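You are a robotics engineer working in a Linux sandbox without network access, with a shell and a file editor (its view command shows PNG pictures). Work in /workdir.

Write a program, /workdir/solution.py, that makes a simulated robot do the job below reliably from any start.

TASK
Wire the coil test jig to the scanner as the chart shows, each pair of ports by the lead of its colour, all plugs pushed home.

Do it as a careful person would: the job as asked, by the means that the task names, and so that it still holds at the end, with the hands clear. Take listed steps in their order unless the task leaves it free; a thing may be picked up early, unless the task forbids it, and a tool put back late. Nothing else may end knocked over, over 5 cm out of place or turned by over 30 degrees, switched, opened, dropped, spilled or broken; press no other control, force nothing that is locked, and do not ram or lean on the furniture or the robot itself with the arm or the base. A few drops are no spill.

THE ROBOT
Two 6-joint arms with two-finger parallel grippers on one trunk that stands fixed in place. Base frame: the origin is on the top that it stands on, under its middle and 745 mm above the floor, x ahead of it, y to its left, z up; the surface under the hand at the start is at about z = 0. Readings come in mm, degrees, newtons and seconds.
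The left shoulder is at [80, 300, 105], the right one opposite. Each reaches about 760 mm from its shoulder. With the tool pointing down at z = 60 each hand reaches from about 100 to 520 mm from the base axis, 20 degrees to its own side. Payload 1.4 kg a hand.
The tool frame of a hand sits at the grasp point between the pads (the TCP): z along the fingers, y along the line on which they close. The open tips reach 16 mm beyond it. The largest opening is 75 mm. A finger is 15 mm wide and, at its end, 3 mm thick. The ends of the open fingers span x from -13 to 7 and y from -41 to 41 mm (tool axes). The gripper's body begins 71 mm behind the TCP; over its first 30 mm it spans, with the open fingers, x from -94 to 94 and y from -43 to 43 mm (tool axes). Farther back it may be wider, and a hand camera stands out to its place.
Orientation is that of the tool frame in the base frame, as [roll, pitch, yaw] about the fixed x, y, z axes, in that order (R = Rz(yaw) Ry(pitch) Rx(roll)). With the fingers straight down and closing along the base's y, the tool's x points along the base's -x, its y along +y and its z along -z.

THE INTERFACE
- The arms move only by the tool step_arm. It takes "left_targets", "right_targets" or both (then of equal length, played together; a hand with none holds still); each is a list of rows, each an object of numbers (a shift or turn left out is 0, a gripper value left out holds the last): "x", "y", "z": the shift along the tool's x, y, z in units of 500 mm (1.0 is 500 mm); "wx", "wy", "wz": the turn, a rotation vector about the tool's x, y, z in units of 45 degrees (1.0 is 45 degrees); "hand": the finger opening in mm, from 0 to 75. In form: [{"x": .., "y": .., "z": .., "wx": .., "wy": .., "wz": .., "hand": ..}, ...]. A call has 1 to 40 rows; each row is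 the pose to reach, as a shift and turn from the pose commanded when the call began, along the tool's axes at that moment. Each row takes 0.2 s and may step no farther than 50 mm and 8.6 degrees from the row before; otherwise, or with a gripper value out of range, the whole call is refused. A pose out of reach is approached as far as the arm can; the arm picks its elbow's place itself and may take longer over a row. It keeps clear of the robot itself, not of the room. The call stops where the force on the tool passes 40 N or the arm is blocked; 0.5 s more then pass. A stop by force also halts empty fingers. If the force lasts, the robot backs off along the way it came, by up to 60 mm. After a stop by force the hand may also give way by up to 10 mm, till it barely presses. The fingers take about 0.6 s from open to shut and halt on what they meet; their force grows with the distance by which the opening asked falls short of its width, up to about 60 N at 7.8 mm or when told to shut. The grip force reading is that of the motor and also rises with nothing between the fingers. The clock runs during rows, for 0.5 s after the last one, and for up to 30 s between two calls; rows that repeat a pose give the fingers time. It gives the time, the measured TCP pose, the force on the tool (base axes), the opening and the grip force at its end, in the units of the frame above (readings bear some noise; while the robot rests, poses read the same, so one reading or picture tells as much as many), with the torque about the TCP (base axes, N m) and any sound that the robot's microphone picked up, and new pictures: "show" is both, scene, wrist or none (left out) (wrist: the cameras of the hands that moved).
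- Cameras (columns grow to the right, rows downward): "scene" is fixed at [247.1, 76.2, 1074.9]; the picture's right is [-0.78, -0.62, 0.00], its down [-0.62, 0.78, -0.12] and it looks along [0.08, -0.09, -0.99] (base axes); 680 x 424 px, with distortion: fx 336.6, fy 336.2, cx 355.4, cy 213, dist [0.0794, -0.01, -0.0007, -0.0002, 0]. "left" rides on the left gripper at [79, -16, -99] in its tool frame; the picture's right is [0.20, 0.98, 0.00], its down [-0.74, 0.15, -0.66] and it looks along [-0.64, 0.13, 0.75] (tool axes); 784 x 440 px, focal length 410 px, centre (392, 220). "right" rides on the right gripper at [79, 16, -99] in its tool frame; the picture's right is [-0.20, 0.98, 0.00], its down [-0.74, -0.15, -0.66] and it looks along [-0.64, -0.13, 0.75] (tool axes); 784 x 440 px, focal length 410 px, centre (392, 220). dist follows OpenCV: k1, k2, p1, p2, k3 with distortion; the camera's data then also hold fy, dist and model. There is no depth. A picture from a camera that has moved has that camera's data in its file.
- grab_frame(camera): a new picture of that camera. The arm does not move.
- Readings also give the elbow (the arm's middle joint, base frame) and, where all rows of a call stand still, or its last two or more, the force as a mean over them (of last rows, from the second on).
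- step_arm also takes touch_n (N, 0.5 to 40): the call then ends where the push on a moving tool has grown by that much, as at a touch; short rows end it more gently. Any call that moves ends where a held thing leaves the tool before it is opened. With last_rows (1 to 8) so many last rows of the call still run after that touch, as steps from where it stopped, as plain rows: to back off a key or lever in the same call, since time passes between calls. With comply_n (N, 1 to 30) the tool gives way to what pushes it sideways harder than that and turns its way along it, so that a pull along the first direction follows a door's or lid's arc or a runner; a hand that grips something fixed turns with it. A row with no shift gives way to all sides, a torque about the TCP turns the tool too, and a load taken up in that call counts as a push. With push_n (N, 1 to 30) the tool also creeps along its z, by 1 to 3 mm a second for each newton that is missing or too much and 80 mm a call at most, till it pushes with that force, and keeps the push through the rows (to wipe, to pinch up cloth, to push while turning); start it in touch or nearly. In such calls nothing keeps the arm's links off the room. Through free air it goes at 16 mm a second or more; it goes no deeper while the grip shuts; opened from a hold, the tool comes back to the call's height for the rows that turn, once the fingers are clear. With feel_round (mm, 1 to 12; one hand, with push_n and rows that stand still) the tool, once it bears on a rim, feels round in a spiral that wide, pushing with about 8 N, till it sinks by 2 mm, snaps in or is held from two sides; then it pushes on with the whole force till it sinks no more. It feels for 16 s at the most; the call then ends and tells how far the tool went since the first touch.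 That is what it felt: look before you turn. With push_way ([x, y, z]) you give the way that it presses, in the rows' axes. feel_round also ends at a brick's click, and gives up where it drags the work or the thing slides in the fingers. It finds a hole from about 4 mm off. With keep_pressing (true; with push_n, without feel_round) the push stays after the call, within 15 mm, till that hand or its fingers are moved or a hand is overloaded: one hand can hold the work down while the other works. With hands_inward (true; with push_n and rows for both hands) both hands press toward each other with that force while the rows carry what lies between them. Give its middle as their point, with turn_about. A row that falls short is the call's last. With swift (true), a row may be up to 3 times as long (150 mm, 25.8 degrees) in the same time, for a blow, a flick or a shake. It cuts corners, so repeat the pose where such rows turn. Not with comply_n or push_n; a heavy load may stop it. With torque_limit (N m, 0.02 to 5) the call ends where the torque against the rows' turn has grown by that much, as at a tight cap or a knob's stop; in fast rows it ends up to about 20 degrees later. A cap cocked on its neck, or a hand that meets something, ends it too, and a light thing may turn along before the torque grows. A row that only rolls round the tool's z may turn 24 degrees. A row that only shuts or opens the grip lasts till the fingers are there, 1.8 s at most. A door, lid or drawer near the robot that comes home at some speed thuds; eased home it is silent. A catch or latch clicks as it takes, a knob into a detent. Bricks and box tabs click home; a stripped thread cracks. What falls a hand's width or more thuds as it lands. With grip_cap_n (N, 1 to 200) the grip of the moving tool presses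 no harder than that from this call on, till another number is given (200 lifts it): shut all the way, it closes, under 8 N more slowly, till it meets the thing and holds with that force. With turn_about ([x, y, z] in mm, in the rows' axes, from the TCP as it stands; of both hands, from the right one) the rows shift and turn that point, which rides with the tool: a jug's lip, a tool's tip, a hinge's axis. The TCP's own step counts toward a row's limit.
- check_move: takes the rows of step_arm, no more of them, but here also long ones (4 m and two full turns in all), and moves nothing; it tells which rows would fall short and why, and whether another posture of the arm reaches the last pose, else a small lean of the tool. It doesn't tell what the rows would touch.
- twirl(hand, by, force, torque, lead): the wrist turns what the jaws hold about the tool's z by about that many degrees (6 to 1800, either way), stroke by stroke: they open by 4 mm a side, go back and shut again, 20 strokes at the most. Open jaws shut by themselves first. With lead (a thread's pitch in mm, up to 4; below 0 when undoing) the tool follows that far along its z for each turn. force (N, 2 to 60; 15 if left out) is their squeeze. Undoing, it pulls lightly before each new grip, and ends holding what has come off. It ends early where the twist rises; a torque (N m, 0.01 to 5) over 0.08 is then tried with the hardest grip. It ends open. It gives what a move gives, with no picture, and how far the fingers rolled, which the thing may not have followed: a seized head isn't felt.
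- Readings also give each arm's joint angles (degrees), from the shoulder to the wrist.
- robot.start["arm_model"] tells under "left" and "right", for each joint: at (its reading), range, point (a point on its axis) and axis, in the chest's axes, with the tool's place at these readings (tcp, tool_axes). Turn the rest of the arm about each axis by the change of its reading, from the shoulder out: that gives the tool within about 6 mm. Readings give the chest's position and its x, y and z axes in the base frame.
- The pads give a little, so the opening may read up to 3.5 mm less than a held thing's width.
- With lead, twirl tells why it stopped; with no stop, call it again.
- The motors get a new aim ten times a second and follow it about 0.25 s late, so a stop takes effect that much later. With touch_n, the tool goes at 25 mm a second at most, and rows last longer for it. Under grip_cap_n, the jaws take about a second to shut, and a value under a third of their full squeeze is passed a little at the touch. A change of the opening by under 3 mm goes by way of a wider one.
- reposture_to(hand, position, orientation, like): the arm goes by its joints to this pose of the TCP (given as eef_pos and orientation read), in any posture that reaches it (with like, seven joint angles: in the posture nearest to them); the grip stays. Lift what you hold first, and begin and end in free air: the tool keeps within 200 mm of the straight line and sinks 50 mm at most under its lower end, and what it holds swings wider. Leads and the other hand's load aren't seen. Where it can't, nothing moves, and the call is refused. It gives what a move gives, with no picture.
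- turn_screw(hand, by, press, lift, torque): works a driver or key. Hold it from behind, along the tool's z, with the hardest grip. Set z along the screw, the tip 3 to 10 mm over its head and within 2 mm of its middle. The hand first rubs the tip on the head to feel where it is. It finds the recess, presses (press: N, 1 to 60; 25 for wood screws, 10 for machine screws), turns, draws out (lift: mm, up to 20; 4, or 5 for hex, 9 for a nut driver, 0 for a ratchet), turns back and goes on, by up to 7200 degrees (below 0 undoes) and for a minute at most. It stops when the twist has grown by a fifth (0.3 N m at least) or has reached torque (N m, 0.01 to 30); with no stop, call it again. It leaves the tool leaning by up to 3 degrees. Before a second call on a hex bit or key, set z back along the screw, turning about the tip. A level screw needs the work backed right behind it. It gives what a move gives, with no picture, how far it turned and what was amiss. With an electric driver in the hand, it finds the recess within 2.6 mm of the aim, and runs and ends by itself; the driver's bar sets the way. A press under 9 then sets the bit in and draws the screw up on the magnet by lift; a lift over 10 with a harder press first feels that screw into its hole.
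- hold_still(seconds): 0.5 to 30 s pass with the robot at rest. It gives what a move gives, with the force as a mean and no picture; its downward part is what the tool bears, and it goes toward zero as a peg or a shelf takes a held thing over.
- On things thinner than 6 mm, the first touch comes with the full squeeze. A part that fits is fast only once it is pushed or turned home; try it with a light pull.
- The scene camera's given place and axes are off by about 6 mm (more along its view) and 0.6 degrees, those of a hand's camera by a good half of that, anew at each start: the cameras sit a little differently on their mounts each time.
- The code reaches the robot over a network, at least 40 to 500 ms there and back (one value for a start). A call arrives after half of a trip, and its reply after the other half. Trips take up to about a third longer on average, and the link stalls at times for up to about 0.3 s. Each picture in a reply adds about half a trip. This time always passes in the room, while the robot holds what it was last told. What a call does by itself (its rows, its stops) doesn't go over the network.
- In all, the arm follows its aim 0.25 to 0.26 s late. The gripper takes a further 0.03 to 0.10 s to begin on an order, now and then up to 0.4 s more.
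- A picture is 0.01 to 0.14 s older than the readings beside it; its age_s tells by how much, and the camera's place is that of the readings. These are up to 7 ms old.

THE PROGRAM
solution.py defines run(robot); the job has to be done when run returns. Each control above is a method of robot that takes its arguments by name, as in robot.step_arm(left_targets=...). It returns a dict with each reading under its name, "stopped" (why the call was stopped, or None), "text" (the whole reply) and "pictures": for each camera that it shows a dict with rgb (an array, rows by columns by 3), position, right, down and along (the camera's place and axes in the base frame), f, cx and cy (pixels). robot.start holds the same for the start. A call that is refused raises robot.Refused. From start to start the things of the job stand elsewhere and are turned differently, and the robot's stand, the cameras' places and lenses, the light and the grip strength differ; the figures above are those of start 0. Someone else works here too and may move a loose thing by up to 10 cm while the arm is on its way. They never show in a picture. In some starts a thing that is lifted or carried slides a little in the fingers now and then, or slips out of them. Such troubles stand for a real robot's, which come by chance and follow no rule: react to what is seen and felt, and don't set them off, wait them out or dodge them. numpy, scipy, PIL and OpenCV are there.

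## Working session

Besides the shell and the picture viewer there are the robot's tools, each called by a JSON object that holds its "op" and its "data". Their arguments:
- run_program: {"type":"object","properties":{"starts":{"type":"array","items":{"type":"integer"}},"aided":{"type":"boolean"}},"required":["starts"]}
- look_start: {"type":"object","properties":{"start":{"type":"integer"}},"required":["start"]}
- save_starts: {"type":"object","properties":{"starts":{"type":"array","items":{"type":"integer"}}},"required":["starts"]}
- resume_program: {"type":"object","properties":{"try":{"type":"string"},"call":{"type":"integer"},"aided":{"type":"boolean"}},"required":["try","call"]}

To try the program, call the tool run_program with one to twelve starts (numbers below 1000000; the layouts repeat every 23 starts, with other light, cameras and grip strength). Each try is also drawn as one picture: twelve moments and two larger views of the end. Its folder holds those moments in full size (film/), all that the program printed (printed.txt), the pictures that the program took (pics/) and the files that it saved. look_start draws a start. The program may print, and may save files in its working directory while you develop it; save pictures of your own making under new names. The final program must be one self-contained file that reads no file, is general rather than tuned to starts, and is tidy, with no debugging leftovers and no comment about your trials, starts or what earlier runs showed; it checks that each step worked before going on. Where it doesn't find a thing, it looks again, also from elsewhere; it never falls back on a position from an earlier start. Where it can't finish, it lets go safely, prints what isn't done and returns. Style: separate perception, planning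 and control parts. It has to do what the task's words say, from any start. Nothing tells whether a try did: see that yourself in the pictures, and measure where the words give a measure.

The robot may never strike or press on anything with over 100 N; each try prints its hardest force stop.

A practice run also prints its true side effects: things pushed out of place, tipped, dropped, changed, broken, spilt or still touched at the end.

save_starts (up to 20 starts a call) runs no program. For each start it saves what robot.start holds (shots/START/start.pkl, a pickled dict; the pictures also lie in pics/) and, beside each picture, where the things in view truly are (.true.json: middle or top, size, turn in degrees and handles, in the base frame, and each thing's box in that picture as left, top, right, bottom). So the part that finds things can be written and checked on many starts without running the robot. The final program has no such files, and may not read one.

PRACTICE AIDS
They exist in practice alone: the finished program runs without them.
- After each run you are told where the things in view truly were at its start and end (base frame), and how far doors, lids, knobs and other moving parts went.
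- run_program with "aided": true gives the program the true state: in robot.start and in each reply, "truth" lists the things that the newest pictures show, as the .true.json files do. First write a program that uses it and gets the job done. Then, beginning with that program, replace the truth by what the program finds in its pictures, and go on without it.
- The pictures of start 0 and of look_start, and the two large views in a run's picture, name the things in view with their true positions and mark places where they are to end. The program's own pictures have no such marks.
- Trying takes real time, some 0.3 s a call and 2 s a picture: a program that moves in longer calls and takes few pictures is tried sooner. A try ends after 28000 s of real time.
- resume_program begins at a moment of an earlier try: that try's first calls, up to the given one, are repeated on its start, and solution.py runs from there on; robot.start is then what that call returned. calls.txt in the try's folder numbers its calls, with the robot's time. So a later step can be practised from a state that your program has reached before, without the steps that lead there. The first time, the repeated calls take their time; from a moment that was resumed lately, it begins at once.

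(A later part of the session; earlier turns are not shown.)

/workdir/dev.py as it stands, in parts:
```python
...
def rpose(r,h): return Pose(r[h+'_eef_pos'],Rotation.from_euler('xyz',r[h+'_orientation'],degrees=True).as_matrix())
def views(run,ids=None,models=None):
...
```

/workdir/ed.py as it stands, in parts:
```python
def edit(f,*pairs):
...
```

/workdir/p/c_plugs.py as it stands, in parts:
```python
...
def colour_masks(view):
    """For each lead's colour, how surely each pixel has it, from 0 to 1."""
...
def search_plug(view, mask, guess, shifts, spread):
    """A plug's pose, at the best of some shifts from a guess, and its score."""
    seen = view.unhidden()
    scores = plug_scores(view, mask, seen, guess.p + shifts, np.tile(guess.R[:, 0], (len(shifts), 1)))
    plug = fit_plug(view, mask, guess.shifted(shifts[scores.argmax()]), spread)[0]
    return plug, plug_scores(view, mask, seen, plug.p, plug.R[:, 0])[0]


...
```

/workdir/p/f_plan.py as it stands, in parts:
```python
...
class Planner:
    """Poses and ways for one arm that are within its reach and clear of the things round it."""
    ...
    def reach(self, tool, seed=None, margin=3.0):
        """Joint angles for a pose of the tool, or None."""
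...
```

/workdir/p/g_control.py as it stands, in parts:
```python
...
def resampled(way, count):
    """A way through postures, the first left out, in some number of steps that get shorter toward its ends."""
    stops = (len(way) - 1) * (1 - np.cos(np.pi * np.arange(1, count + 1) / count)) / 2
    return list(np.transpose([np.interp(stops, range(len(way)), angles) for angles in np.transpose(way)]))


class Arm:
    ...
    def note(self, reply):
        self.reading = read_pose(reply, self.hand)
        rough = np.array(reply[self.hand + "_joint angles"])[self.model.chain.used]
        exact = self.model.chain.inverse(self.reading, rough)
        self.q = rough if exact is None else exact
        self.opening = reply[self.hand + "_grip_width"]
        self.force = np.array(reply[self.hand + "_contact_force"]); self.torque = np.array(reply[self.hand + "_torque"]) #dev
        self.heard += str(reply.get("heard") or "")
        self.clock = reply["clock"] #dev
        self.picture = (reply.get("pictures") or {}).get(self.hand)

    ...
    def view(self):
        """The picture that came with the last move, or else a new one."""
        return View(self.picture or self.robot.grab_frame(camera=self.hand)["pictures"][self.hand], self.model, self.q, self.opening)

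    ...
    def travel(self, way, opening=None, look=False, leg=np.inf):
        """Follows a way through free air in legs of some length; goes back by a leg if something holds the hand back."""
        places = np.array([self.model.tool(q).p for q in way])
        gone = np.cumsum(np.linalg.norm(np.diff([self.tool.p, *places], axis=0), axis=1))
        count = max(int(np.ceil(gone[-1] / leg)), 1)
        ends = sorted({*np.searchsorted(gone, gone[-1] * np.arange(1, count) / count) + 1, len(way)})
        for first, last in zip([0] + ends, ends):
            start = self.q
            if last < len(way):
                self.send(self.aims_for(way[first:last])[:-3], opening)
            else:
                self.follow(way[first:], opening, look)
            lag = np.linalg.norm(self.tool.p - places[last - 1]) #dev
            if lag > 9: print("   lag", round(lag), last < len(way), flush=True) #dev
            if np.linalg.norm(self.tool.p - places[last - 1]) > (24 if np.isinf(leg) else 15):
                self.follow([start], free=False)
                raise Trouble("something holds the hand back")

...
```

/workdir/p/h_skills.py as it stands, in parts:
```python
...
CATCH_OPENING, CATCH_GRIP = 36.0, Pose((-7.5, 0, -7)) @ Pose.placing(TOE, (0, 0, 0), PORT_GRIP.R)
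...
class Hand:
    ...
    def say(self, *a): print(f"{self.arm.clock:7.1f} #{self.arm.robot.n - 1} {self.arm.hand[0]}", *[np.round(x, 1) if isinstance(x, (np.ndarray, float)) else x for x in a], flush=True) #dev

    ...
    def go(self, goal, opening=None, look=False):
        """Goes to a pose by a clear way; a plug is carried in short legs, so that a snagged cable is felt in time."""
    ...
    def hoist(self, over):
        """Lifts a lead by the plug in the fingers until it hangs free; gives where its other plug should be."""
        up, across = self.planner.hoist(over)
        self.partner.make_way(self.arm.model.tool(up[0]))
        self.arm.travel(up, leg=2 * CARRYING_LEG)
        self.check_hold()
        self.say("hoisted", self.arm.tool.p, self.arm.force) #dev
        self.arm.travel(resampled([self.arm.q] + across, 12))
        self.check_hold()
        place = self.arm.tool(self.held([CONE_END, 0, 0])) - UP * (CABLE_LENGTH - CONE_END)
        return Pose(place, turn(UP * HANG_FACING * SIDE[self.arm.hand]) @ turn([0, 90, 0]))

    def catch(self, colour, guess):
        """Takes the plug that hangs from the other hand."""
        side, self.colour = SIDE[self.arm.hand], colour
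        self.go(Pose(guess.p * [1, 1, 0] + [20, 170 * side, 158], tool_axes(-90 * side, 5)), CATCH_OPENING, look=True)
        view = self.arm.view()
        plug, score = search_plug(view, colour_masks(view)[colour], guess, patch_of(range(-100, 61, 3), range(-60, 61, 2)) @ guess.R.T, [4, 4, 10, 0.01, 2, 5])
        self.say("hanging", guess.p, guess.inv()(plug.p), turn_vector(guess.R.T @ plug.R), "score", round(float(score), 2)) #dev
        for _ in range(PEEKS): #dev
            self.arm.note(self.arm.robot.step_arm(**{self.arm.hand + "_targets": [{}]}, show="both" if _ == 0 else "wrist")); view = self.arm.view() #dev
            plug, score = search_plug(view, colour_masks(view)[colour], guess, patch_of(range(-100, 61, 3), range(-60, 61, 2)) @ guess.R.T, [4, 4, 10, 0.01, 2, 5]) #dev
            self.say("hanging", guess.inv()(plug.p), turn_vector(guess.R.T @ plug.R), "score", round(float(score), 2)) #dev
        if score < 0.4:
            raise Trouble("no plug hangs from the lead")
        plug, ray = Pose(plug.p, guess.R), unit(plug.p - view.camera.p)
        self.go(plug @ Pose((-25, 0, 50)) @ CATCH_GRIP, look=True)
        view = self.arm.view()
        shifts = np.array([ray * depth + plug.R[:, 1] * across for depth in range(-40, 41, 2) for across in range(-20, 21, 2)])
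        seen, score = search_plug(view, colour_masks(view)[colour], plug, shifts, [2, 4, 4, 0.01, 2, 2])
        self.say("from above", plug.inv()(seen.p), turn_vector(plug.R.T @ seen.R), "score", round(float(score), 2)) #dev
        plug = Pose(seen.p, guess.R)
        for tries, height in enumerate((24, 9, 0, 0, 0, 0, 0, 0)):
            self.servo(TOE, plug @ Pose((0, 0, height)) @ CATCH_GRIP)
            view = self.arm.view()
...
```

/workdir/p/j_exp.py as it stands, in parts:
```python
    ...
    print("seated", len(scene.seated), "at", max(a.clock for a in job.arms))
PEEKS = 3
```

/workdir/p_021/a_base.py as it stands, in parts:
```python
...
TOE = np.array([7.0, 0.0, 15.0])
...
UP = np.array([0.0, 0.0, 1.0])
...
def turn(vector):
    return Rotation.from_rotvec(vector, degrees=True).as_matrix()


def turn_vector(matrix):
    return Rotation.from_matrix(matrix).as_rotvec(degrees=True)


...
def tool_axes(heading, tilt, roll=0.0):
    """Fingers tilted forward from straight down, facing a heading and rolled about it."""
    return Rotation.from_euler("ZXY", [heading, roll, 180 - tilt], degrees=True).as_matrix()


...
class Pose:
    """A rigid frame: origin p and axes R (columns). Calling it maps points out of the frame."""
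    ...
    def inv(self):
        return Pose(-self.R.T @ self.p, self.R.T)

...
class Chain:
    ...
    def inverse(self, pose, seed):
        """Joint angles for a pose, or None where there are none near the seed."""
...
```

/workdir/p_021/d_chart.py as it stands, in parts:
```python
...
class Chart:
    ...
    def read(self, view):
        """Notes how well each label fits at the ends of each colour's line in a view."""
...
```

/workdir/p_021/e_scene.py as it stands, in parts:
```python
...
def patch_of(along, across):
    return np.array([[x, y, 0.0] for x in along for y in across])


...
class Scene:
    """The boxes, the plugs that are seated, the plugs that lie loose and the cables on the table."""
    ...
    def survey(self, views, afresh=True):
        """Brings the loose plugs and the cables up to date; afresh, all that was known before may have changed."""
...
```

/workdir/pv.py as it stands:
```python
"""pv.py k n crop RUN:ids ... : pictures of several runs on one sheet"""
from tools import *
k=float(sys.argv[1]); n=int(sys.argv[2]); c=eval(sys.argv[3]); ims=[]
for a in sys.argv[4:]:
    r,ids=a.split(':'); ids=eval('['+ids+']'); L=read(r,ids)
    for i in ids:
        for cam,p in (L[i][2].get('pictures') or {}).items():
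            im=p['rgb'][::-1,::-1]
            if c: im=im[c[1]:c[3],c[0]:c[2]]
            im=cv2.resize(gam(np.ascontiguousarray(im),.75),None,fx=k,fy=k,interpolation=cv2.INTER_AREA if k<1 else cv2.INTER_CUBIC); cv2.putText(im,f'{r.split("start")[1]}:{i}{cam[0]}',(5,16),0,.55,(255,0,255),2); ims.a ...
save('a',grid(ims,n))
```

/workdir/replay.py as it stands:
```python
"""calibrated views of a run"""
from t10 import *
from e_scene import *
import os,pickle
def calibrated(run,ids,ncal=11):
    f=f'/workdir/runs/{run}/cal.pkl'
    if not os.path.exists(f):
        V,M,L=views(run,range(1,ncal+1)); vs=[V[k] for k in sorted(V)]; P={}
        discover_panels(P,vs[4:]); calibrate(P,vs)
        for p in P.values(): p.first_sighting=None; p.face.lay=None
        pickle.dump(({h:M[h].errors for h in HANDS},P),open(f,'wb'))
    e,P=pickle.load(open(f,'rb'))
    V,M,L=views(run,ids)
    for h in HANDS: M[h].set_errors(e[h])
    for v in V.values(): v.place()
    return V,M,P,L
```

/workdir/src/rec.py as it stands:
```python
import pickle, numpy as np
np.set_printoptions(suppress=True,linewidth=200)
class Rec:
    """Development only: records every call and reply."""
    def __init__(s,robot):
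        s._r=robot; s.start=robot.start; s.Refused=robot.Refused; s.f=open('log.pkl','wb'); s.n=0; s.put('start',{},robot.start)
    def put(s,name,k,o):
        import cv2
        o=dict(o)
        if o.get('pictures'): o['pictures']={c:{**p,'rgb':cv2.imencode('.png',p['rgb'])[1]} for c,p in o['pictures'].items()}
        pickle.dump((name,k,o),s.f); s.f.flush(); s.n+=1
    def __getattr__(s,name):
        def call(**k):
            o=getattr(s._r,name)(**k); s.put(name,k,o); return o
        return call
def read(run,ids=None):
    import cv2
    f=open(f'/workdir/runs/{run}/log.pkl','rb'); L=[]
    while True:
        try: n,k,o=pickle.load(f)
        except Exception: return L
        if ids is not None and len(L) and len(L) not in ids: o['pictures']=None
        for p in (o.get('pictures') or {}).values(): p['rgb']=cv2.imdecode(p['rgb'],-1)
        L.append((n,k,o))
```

View /workdir/v/a.png

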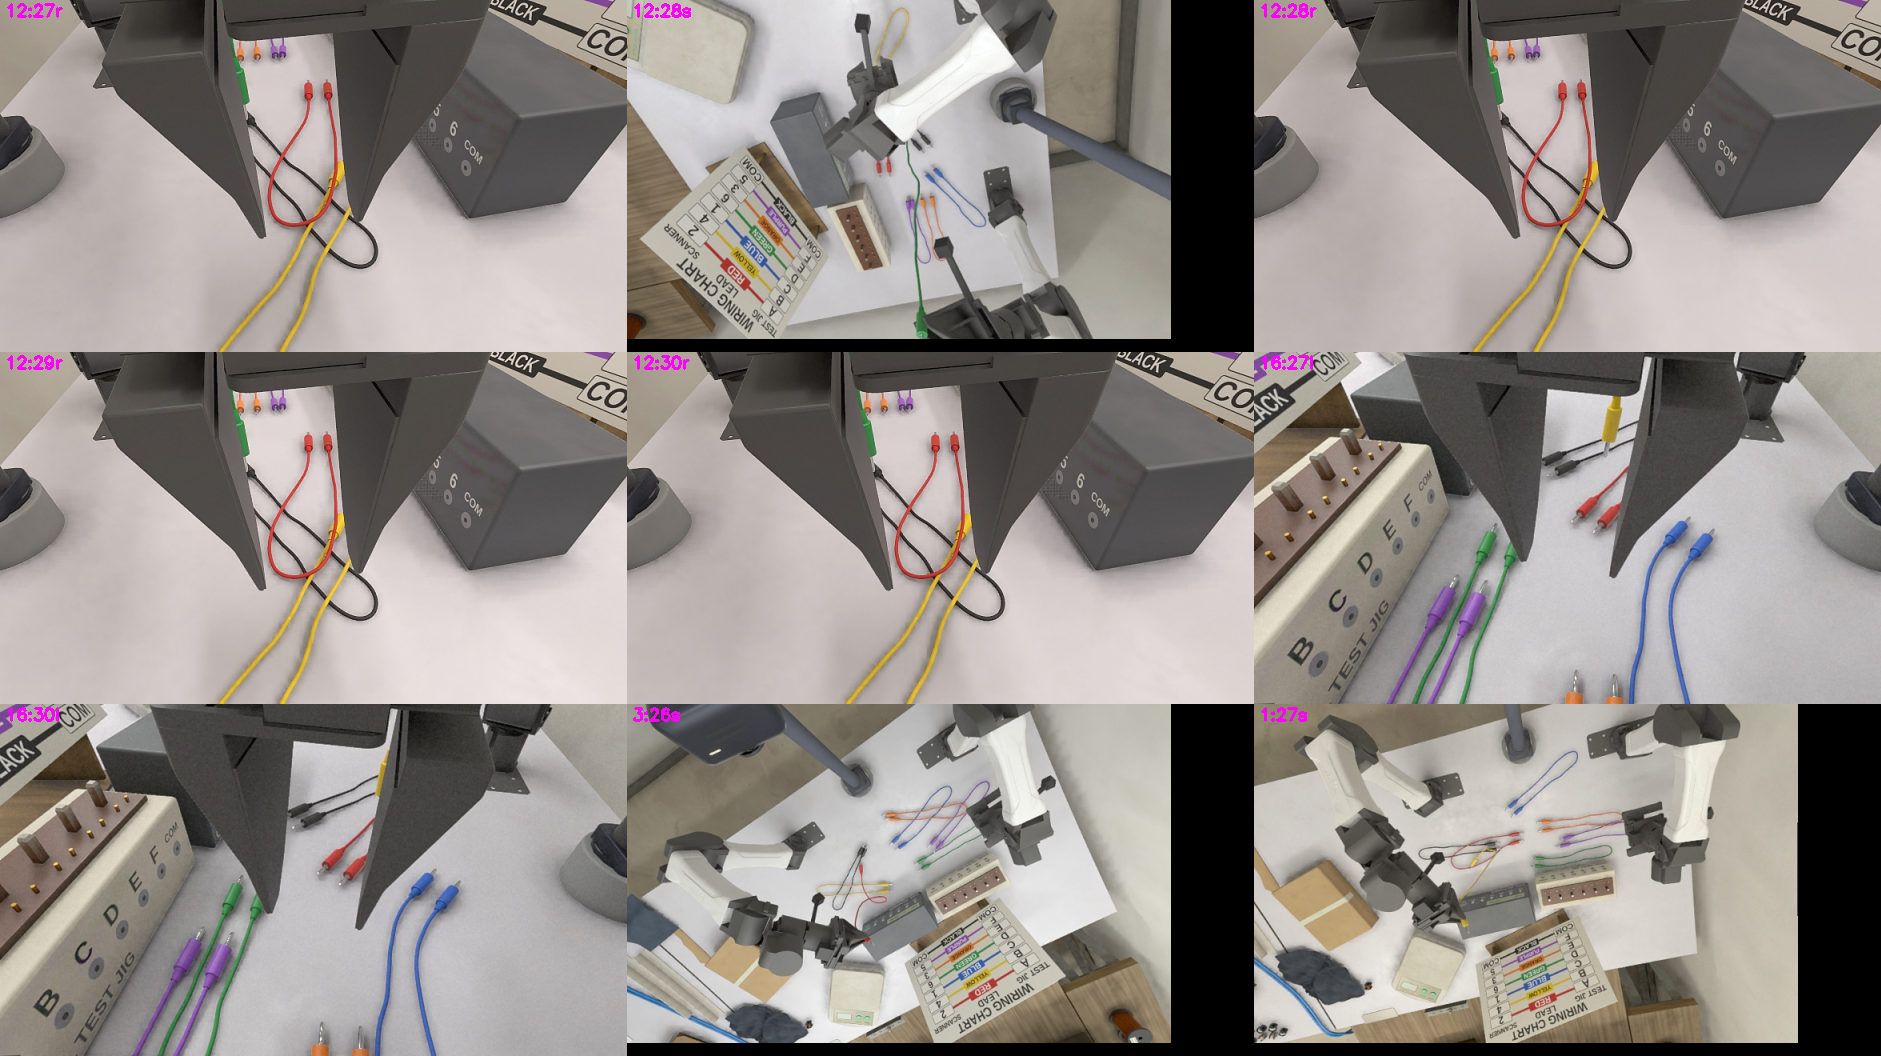

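```bash
cd /workdir; export OMP_NUM_THREADS=1; cat > x4.py <<'E'
from replay import *
import sys
for run,h,ids in (('022_start3','right',range(20,26)),('022_start12','left',range(20,28)),('022_start16','right',range(20,28))):
    V,M,L=views(run,[]); m=M[h]; print(run)
    cmd=None
    for i,(n,k,r) in enumerate(L):
        if n=='start' or n=='reposture_to' and k['hand']==h: cmd=rpose(r,h) if n=='start' else Pose(k['position'],Rotation.from_euler('xyz',k['orientation'],degrees=True).as_matrix())
        if h+'_targets' in k:
            w=k[h+'_targets'][-1]; cmd=cmd@Pose(np.array([w.get(a,0) for a in 'xyz'])*500,turn(np.array([w.get('w'+a,0) for a in 'xyz'])*45))
            if i in ids:
                q=m.chain.inverse(rpose(r,h),np.array(r[h+'_joint angles'])[m.chain.used]); qc=m.chain.inverse(cmd,q)
                print(i,len(k[h+'_targets']),rpose(r,h).p.round(),'cmd-q',(qc-q).round(2),'F',r[h+'_contact_force'],'q',q.round())
E
python x4.py
cat > x3.py <<'E'
from evo import *
from j_exp import *
import types
V,M,P=survey(0); sc=Scene(); sc.panels=P
p=Planner(types.SimpleNamespace(hand='left',model=M['left']),sc)
for hd in (-90,-75,-60):
    for t in (35,40,45):
        for z in (160,180):
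            tool=Pose(np.array([260,45,z])-turn(UP*hd)@[110,0,0],tool_axes(hd,t)); q=p.reach(tool); cam=tool@M['left'].mount
            print(hd,t,z,None if q is None else q.round(),[np.round(cam.inv()([260,45,zz])[:2]/cam.inv()([260,45,zz])[2]*410).tolist() for zz in (70,115,160)],np.round(M['left'].mount.inv()(TOE)[:2]/M['left'].mount.inv()(TOE)[2]*410))
E
python x3.py
```

```text
022_start3
20 6 [377. -55.  58.] cmd-q [ 0.1  -0.1   0.06 -0.35  0.09  0.26] F [2.3, 0.7, -0.4] q [ 28.  12. 111.  28.  57. -45.]
21 6 [ 334. -114.  177.] cmd-q [ 0.53 -0.75  1.2   1.    1.79  2.53] F [1.4, -0.7, 1.9] q [ 29. -16. 115.  38.  76. -18.]
22 5 [ 308. -152.  293.] cmd-q [ 0.51  0.44 -0.52  2.07  0.78  0.8 ] F [-1.6, -0.7, -0.9] q [ 30. -31. 106.  46.  88.   1.]
23 4 [ 296. -160.  401.] cmd-q [ 0.91 -0.78 -0.47 -2.18  1.11  0.39] F [-0.3, -0.3, -1.6] q [ 29. -35.  95.  42.  88.   1.]
24 4 [ 303. -154.  526.] cmd-q [ 0.15  0.19 -1.23 -3.16  0.13 -0.1 ] F [-0.6, -1.2, -3.4] q [ 30. -34.  89.  21.  89.   2.]
25 7 [ 295. -158.  401.] cmd-q [-0.63  0.25 -0.39  0.34 -0.26 -0.02] F [0.1, -0.2, -0.6] q [ 30. -36.  95.  42.  88.   1.]
022_start12
20 6 [362. 252.  48.] cmd-q [ 0.02 -0.02 -0.06 -0.16 -0.08 -0.12] F [0.5, -0.3, 0.5] q [ -6.  17. 107.  67.  49. -99.]
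21 10 [310. 240. 154.] cmd-q [ 0.64 -0.76  0.84 -1.57  1.86  3.23] F [2.4, 0.7, 1.8] q [ 10. -21. 117.  56.  77. -34.]
22 6 [305. 223. 267.] cmd-q [-0.08  0.71 -1.08  2.34  0.3   0.71] F [-0.5, 0.6, -2.4] q [ 19. -36. 110.  51.  92.   0.]
23 5 [298. 224. 411.] cmd-q [-0.3  -0.11 -1.5  -1.88  0.06 -0.34] F [0.2, 1.7, -0.7] q [ 19. -39.  95.  44.  92.   1.]
24 3 [310. 222. 506.] cmd-q [-0.04  0.98 -1.75 -3.02 -0.22 -0.57] F [-0.3, 2.6, -2.9] q [ 19. -38.  91.  27.  92.   1.]
25 7 [308. 223. 619.] cmd-q [ 0.23  0.04 -0.16 -0.57 -0.01 -0.67] F [-1.3, -1.3, 1.3] q [ 18. -34.  89.  -1.  92.   1.]
26 15 [269. -44. 618.] cmd-q [ 0.09 -0.37 -0.18 -0.37 -0.28 -0.05] F [0.4, -0.7, -1.5] q [ 60.  -9.  77. -14.  92.   1.]
022_start16
20 6 [ 394. -179.   53.] cmd-q [-0.04  0.05 -0.21  0.02 -0.07 -0.  ] F [-0.1, -0.3, -0.1] q [  5.  20. 102.  59.  44. -85.]
21 7 [ 333. -206.  154.] cmd-q [ 0.28 -0.9   1.31 -1.5   2.01  2.92] F [1.4, -0.3, 3.3] q [ 11. -11. 110.  58.  65. -44.]
22 9 [ 299. -227.  267.] cmd-q [ 0.39  0.43 -0.58  2.09  0.74  0.57] F [-0.6, -1.1, -1.9] q [ 15. -36. 109.  53.  86.  -2.]
23 4 [ 291. -226.  376.] cmd-q [-0.85 -0.28 -0.71 -1.45 -0.29 -0.37] F [0.8, -0.3, -1.9] q [ 16. -39.  97.  50.  88.  -1.]
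24 4 [ 306. -224.  504.] cmd-q [-0.16  0.52 -0.84 -3.48  0.02 -0.58] F [-0.7, -0.3, -3.1] q [ 16. -38.  90.  30.  87.  -1.]
25 8 [ 309. -223.  616.] cmd-q [-0.55 -0.32  0.02 -0.51 -0.63 -0.15] F [1.3, 0.8, 1.9] q [ 16. -34.  88.   1.  88.  -1.]
26 15 [278.  37. 614.] cmd-q [-0.04 -0.14 -0.73  0.06 -0.49  0.46] F [-0.9, 0.6, -1.1] q [ 56. -10.  77. -12.  88.  -2.]
-90 35 160 [ 23. -14. 110.  69.  58. -63.] [[-16.0, -111.0], [-25.0, -43.0], [-36.0, 31.0]] [ -1. -67.]
-90 35 180 [ 23. -13. 105.  73.  58. -63.] [[-12.0, -139.0], [-21.0, -74.0], [-31.0, -3.0]] [ -1. -67.]
-90 40 160 [ 20. -15. 113.  67.  53. -65.] [[-12.0, -131.0], [-22.0, -60.0], [-33.0, 15.0]] [ -1. -67.]
-90 40 180 [ 20. -15. 108.  72.  53. -65.] [[-8.0, -161.0], [-18.0, -92.0], [-28.0, -19.0]] [ -1. -67.]
-90 45 160 [ 17. -16. 115.  66.  47. -68.] [[-8.0, -152.0], [-19.0, -78.0], [-31.0, -2.0]] [ -1. -67.]
-90 45 180 [ 17. -16. 110.  71.  47. -68.] [[-3.0, -184.0], [-14.0, -111.0], [-26.0, -36.0]] [ -1. -67.]
-75 35 160 [ 30. -25. 118.  61.  66. -39.] [[-16.0, -111.0], [-25.0, -43.0], [-36.0, 31.0]] [ -1. -67.]
-75 35 180 [ 30. -24. 113.  65.  66. -39.] [[-12.0, -139.0], [-21.0, -74.0], [-31.0, -3.0]] [ -1. -67.]
-75 40 160 [ 27. -28. 122.  58.  61. -40.] [[-12.0, -131.0], [-22.0, -60.0], [-33.0, 15.0]] [ -1. -67.]
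-75 40 180 [ 27. -27. 117.  62.  61. -40.] [[-8.0, -161.0], [-18.0, -92.0], [-28.0, -19.0]] [ -1. -67.]
-75 45 160 [ 24. -31. 125.  55.  56. -42.] [[-8.0, -152.0], [-19.0, -78.0], [-31.0, -2.0]] [ -1. -67.]
-75 45 180 [ 24. -30. 120.  59.  56. -42.] [[-3.0, -184.0], [-14.0, -111.0], [-26.0, -36.0]] [ -1. -67.]
-60 35 160 [ 43. -32. 123.  56.  80. -14.] [[-16.0, -111.0], [-25.0, -43.0], [-36.0, 31.0]] [ -1. -67.]
-60 35 180 [ 43. -31. 118.  60.  80. -14.] [[-12.0, -139.0], [-21.0, -74.0], [-31.0, -3.0]] [ -1. -67.]
-60 40 160 [ 41. -37. 127.  52.  78. -14.] [[-12.0, -131.0], [-22.0, -60.0], [-33.0, 15.0]] [ -1. -67.]
-60 40 180 [ 41. -35. 121.  56.  78. -14.] [[-8.0, -161.0], [-18.0, -92.0], [-28.0, -19.0]] [ -1. -67.]
-60 45 160 [ 40. -41. 130.  49.  76. -14.] [[-8.0, -152.0], [-19.0, -78.0], [-31.0, -2.0]] [ -1. -67.]
-60 45 180 [ 40. -40. 125.  52.  76. -14.] [[-3.0, -184.0], [-14.0, -111.0], [-26.0, -36.0]] [ -1. -67.]
```

```bash
cd /workdir; export OMP_NUM_THREADS=1; cat > x5.py <<'E'
from tools import *
for run in ('021_start3','021_start8','021_start12','021_start16','019_start0','019_start2','019_start21'):
    L=read(run,[]); F=[]; big=[]
    for i,(n,k,r) in enumerate(L):
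        for h in ('left','right'):
            if h+'_targets' in k and 9<r[h+'_grip_width']<12.5 and r[h+'_eef_pos'][2]>66:
                f=np.linalg.norm(r[h+'_contact_force']); F.append(f)
                if f>7: big.append((i,round(f,1)))
    print(run,len(F),np.percentile(F,[50,90,97,100]).round(1),big)
E
python x5.py; python pv.py 1.5 4 '(300,0,520,200)' 022_start16:27,28,29,30 022_start12:27,28,29,30
```

```text
021_start3 56 [ 3.5  5.2  6.2 14.1] [(523, np.float64(14.1))]
021_start8 64 [3.1 5.3 6.2 7.4] [(515, np.float64(7.4))]
021_start12 83 [2.8 5.9 7.6 8.3] [(282, np.float64(8.3)), (301, np.float64(8.0)), (307, np.float64(8.0)), (308, np.float64(7.2)), (634, np.float64(7.0))]
021_start16 54 [3.1 5.  6.3 7. ] [(182, np.float64(7.0))]
019_start0 13 [2.9 6.5 8.2 9.1] [(53, np.float64(9.1))]
019_start2 30 [ 4.7 10.5 11.2 11.9] [(165, np.float64(7.0)), (166, np.float64(7.0)), (167, np.float64(7.4)), (168, np.float64(7.4)), (169, np.float64(7.2)), (171, np.float64(10.4)), (172, np.float64(8.8)), (173, np.float64(10.0)), (174, np.float64(11.9)), (175, np.float64(11.1)), (176, np.float64(10.8))]
019_start21 15 [2.9 4.6 5.2 5.6] []
```

View /workdir/v/a.png

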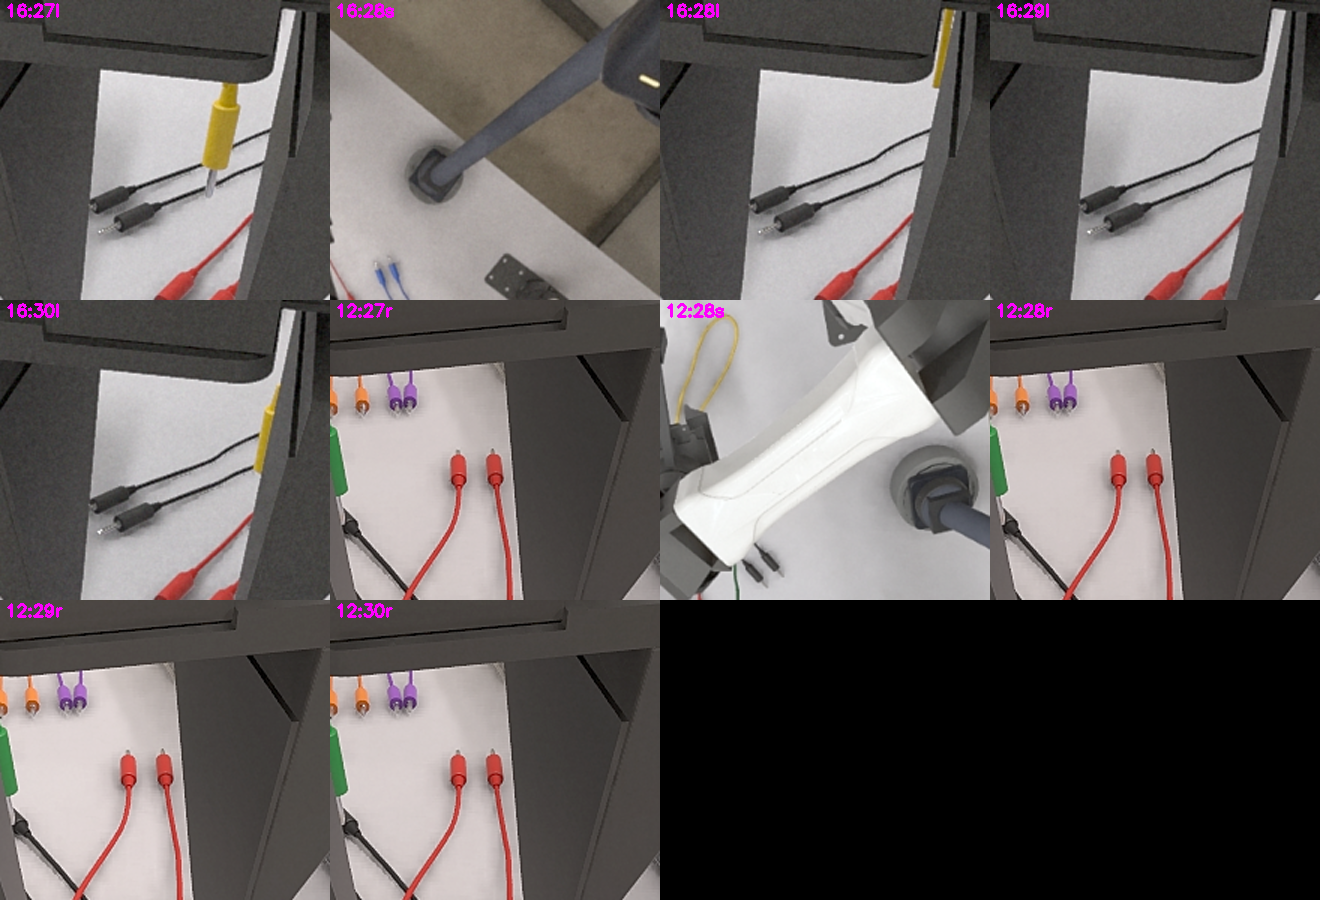

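```bash
cd /workdir; export OMP_NUM_THREADS=1; python - <<'E'
from ed import edit
edit('g_control.py',
("""    stops = (len(way) - 1) * (1 - np.cos(np.pi * np.arange(1, count + 1) / count)) / 2
""","""    phases = 2 * np.pi * np.arange(1, count + 1) / count
    stops = (len(way) - 1) * (phases - np.sin(phases)) / (2 * np.pi)
"""),
("""        self.force = np.array(reply[self.hand + "_contact_force"]); self.torque = np.array(reply[self.hand + "_torque"]) #dev
""","""        self.force = np.array(reply[self.hand + "_contact_force"])
"""),
("""            if lag > 9: print("   lag", round(lag), last < len(way), flush=True) #dev
            if np.linalg.norm(self.tool.p - places[last - 1]) > (24 if np.isinf(leg) else 15):
""","""            if np.linalg.norm(self.force) > 7: print("   lag", round(lag), self.force, last < len(way), flush=True) #dev
            lag = np.linalg.norm(self.tool.p - places[last - 1])
            if lag > 26 or lag > 10 and np.linalg.norm(self.force) > 9.5 and np.isfinite(leg):
"""))
edit('h_skills.py',
("resampled([self.arm.q] + across, 12)","resampled([self.arm.q] + across, 21)"),
("""Pose(guess.p * [1, 1, 0] + [20, 170 * side, 158], tool_axes(-90 * side, 5)), CATCH_OPENING, look=True)""",
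 """Pose(guess.p * [1, 1, 0] + [0, 110 * side, 200], tool_axes(-75 * side, 43)), 0, look=True)"""),
(("        for _ in range(PEEKS): #dev","        if score < 0.4:"),
'''        for k in range(PEEKS): #dev
            if k % 5 == 4: self.arm.note(self.arm.robot.hold_still(seconds=3)) #dev
            r = self.arm.robot.grab_frame(camera=self.arm.hand); self.arm.picture = r["pictures"][self.arm.hand]; view = self.arm.view() #dev
            plug, score = search_plug(view, colour_masks(view)[colour], guess, patch_of(range(-100, 61, 3), range(-60, 61, 2)) @ guess.R.T, [4, 4, 10, 0.01, 2, 5]) #dev
            self.say("hanging", r.get("clock"), guess.inv()(plug.p), turn_vector(guess.R.T @ plug.R), "score", round(float(score), 2)) #dev
'''),
("""        self.go(plug @ Pose((-25, 0, 50)) @ CATCH_GRIP, look=True)""","""        self.go(plug @ Pose((-25, 0, 50)) @ CATCH_GRIP, CATCH_OPENING, look=True)"""))
E
sed -i 's/^PEEKS = 3/PEEKS = 14/' p/j_exp.py; python build.py dev LIMIT=100; python lint.py
```

```text
2097 lines
unknown attrs {'step_arm', 'reposture_to', 'hold_still', 'Refused', 'grab_frame'}
unused ['GLIMPSE']
```

{"op": "run_program", "data": {"starts": [3,12,1,16], "aided": true}}

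```text
start 3: the program ran to its end; ended at 233 s after 137 calls; force stops 0; side effects: red lead b is still touched; picture: runs/023_start3/film.png
truly, at the start (base frame, mm): coil scanner middle [498.0, -160.0, 58.0], turned -90.0 degrees; red lead middle [359.0, -184.0, 4.0]; red plug middle [380.0, -48.0, 6.0], turned 127.0 degrees; red plug middle [407.0, -51.0, 6.0], turned -7.0 degrees; yellow lead middle [294.0, -253.0, 4.0]; yellow plug middle [352.0, -122.0, 6.0], turned -29.0 degrees; yellow plug middle [376.0, -136.0, 6.0], turned -22.0 degrees; blue lead middle [212.0, 135.0, 2.0]; blue plug middle [261.0, 1.0, 6.0], turned -174.0 degrees; blue plug middle [231.0, -7.0, 6.0], turned 11.0 degrees; green lead middle [358.0, 172.0, 2.0]; green plug middle [372.0, 29.0, 6.0], turned -171.0 degrees; green plug middle [344.0, 29.0, 6.0], turned -1.0 degrees; orange lead middle [223.0, 152.0, 5.0]; orange plug middle [165.0, 26.0, 6.0], turned 145.0 degrees; orange plug middle [147.0, 27.0, 6.0], turned 153.0 degrees
truly, at the end (base frame, mm): coil scanner middle [498.0, -160.0, 58.0], turned -90.0 degrees; red lead middle [306.0, 72.0, 24.0]; red plug middle [435.0, -92.0, 42.0], turned -80.0 degrees; red plug middle [397.0, 222.0, 44.0], turned -138.0 degrees; yellow lead middle [294.0, -253.0, 4.0]; yellow plug middle [353.0, -123.0, 6.0], turned -31.0 degrees; yellow plug middle [376.0, -136.0, 6.0], turned -12.0 degrees; blue lead middle [212.0, 135.0, 2.0]; blue plug middle [261.0, 1.0, 6.0], turned -168.0 degrees; blue plug middle [231.0, -7.0, 6.0], turned 12.0 degrees; green lead middle [358.0, 172.0, 2.0]; green plug middle [372.0, 29.0, 6.0], turned -171.0 degrees; green plug middle [344.0, 29.0, 6.0], turned -1.0 degrees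; orange lead middle [223.0, 152.0, 5.0]; orange plug middle [165.0, 26.0, 6.0], turned 145.0 degrees; orange plug middle [147.0, 27.0, 6.0], turned 153.0 degrees
seated 1 at 232.9

start 12: the program ran to its end; ended at 158 s after 81 calls; force stops 0; side effects: red lead a is still touched; picture: runs/023_start12/film.png
truly, at the start (base frame, mm): coil scanner middle [497.0, -10.0, 58.0], turned -90.0 degrees; red lead middle [318.0, -20.0, 6.0]; red plug middle [341.0, 119.0, 6.0], turned -8.0 degrees; red plug middle [369.0, 114.0, 6.0], turned -9.0 degrees; yellow lead middle [270.0, -180.0, 4.0]; yellow plug middle [343.0, -56.0, 6.0], turned 148.0 degrees; yellow plug middle [365.0, -72.0, 6.0], turned 147.0 degrees; blue lead middle [168.0, 299.0, 2.0]; blue plug middle [242.0, 176.0, 6.0], turned -82.0 degrees; blue plug middle [216.0, 164.0, 6.0], turned 21.0 degrees; green lead middle [378.0, 383.0, 2.0]; green plug middle [392.0, 240.0, 6.0], turned -173.0 degrees; green plug middle [364.0, 240.0, 6.0], turned -3.0 degrees; orange lead middle [267.0, 397.0, 2.0]; orange plug middle [278.0, 254.0, 6.0], turned -164.0 degrees; orange plug middle [249.0, 255.0, 6.0], turned -5.0 degrees
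truly, at the end (base frame, mm): coil scanner middle [498.0, -10.0, 58.0], turned -90.0 degrees; red lead middle [303.0, 212.0, 83.0]; red plug middle [322.0, 357.0, 213.0], turned -99.0 degrees; red plug middle [436.0, 58.0, 42.0], turned -91.0 degrees; yellow lead middle [270.0, -180.0, 4.0]; yellow plug middle [342.0, -56.0, 6.0], turned -44.0 degrees; yellow plug middle [365.0, -72.0, 6.0], turned 146.0 degrees; blue lead middle [168.0, 299.0, 2.0]; blue plug middle [216.0, 164.0, 6.0], turned 21.0 degrees; green lead middle [378.0, 383.0, 2.0]; orange lead middle [267.0, 397.0, 2.0]; orange plug middle [278.0, 254.0, 6.0], turned -164.0 degrees; orange plug middle [249.0, 255.0, 6.0], turned -5.0 degrees; purple lead middle [322.0, 395.0, 2.0]; black lead middle [289.0, -67.0, 2.0]; coil test jig middle [470.0, 278.0, 57.0], turned -88.0 degrees
seated 1 at 158.0

start 1: the program ran to its end; ended at 200 s after 94 calls; force stops 0; side effects: none; picture: runs/023_start1/film.png
truly, at the start (base frame, mm): coil scanner middle [497.0, -210.0, 58.0], turned -90.0 degrees; red lead middle [303.0, -221.0, 4.0]; red plug middle [260.0, -84.0, 6.0], turned 3.0 degrees; red plug middle [289.0, -83.0, 6.0], turned 4.0 degrees; yellow lead middle [368.0, -338.0, 3.0]; yellow plug middle [379.0, -213.0, 6.0], turned 32.0 degrees; yellow plug middle [406.0, -204.0, 6.0], turned -164.0 degrees; blue lead middle [114.0, 68.0, 2.0]; blue plug middle [190.0, -53.0, 6.0], turned -80.0 degrees; blue plug middle [165.0, -66.0, 6.0], turned 22.0 degrees; green lead middle [396.0, 114.0, 2.0]; green plug middle [391.0, -31.0, 6.0], turned 167.0 degrees; green plug middle [364.0, -22.0, 6.0], turned -18.0 degrees; orange lead middle [281.0, 166.0, 3.0];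 orange plug middle [275.0, 23.0, 6.0], turned -7.0 degrees; orange plug middle [246.0, 26.0, 6.0], turned -10.0 degrees
truly, at the end (base frame, mm): coil scanner middle [498.0, -210.0, 58.0], turned -90.0 degrees; red lead middle [287.0, -217.0, 4.0]; red plug middle [265.0, -74.0, 6.0], turned -7.0 degrees; red plug middle [291.0, -82.0, 6.0], turned 5.0 degrees; yellow lead middle [334.0, -22.0, 20.0]; yellow plug middle [435.0, -210.0, 42.0], turned -84.0 degrees; yellow plug middle [424.0, 148.0, 42.0], turned -95.0 degrees; blue lead middle [114.0, 68.0, 2.0]; blue plug middle [190.0, -53.0, 6.0], turned -80.0 degrees; blue plug middle [165.0, -66.0, 6.0], turned 22.0 degrees; green lead middle [396.0, 114.0, 2.0]; green plug middle [391.0, -31.0, 6.0], turned 167.0 degrees; green plug middle [364.0, -22.0, 6.0], turned -18.0 degrees; orange lead middle [288.0, 165.0, 3.0]; orange plug middle [296.0, 21.0, 6.0], turned 167.0 degrees; orange plug middle [247.0, 26.0, 6.0], turned -16.0 degrees
seated 2 at 199.1

start 16: the program ran to its end; ended at 182 s after 95 calls; force stops 0; side effects: none; picture: runs/023_start16/film.png
truly, at the start (base frame, mm): coil scanner middle [497.0, -110.0, 58.0], turned -90.0 degrees; red lead middle [234.0, -104.0, 2.0]; red plug middle [280.0, 32.0, 6.0], turned 145.0 degrees; red plug middle [305.0, 20.0, 6.0], turned -19.0 degrees; yellow lead middle [404.0, -305.0, 2.0]; yellow plug middle [390.0, -163.0, 6.0], turned 15.0 degrees; yellow plug middle [418.0, -162.0, 6.0], turned 177.0 degrees; blue lead middle [224.0, 176.0, 2.0]; blue plug middle [202.0, 34.0, 6.0], turned -46.0 degrees; blue plug middle [178.0, 49.0, 6.0], turned -35.0 degrees; green lead middle [380.0, 233.0, 2.0]; green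 plug middle [395.0, 90.0, 6.0], turned -170.0 degrees; green plug middle [367.0, 89.0, 6.0], turned -3.0 degrees; orange lead middle [259.0, 370.0, 2.0]; orange plug middle [284.0, 229.0, 6.0], turned -176.0 degrees; orange plug middle [256.0, 227.0, 6.0], turned 0.0 degrees
truly, at the end (base frame, mm): coil scanner middle [498.0, -110.0, 58.0], turned -90.0 degrees; red lead middle [234.0, -104.0, 2.0]; red plug middle [280.0, 32.0, 6.0], turned 145.0 degrees; red plug middle [305.0, 20.0, 6.0], turned -19.0 degrees; yellow lead middle [335.0, 64.0, 19.0]; yellow plug middle [435.0, -110.0, 42.0], turned -92.0 degrees; yellow plug middle [437.0, 242.0, 42.0], turned -86.0 degrees; blue lead middle [224.0, 176.0, 2.0]; blue plug middle [202.0, 34.0, 6.0], turned -46.0 degrees; blue plug middle [178.0, 49.0, 6.0], turned -35.0 degrees; green lead middle [380.0, 233.0, 2.0]; green plug middle [395.0, 90.0, 6.0], turned -170.0 degrees; green plug middle [367.0, 89.0, 6.0], turned -3.0 degrees; orange lead middle [259.0, 370.0, 2.0]; orange plug middle [284.0, 229.0, 6.0], turned -176.0 degrees; orange plug middle [256.0, 227.0, 6.0], turned 0.0 degrees
seated 2 at 181.8
```

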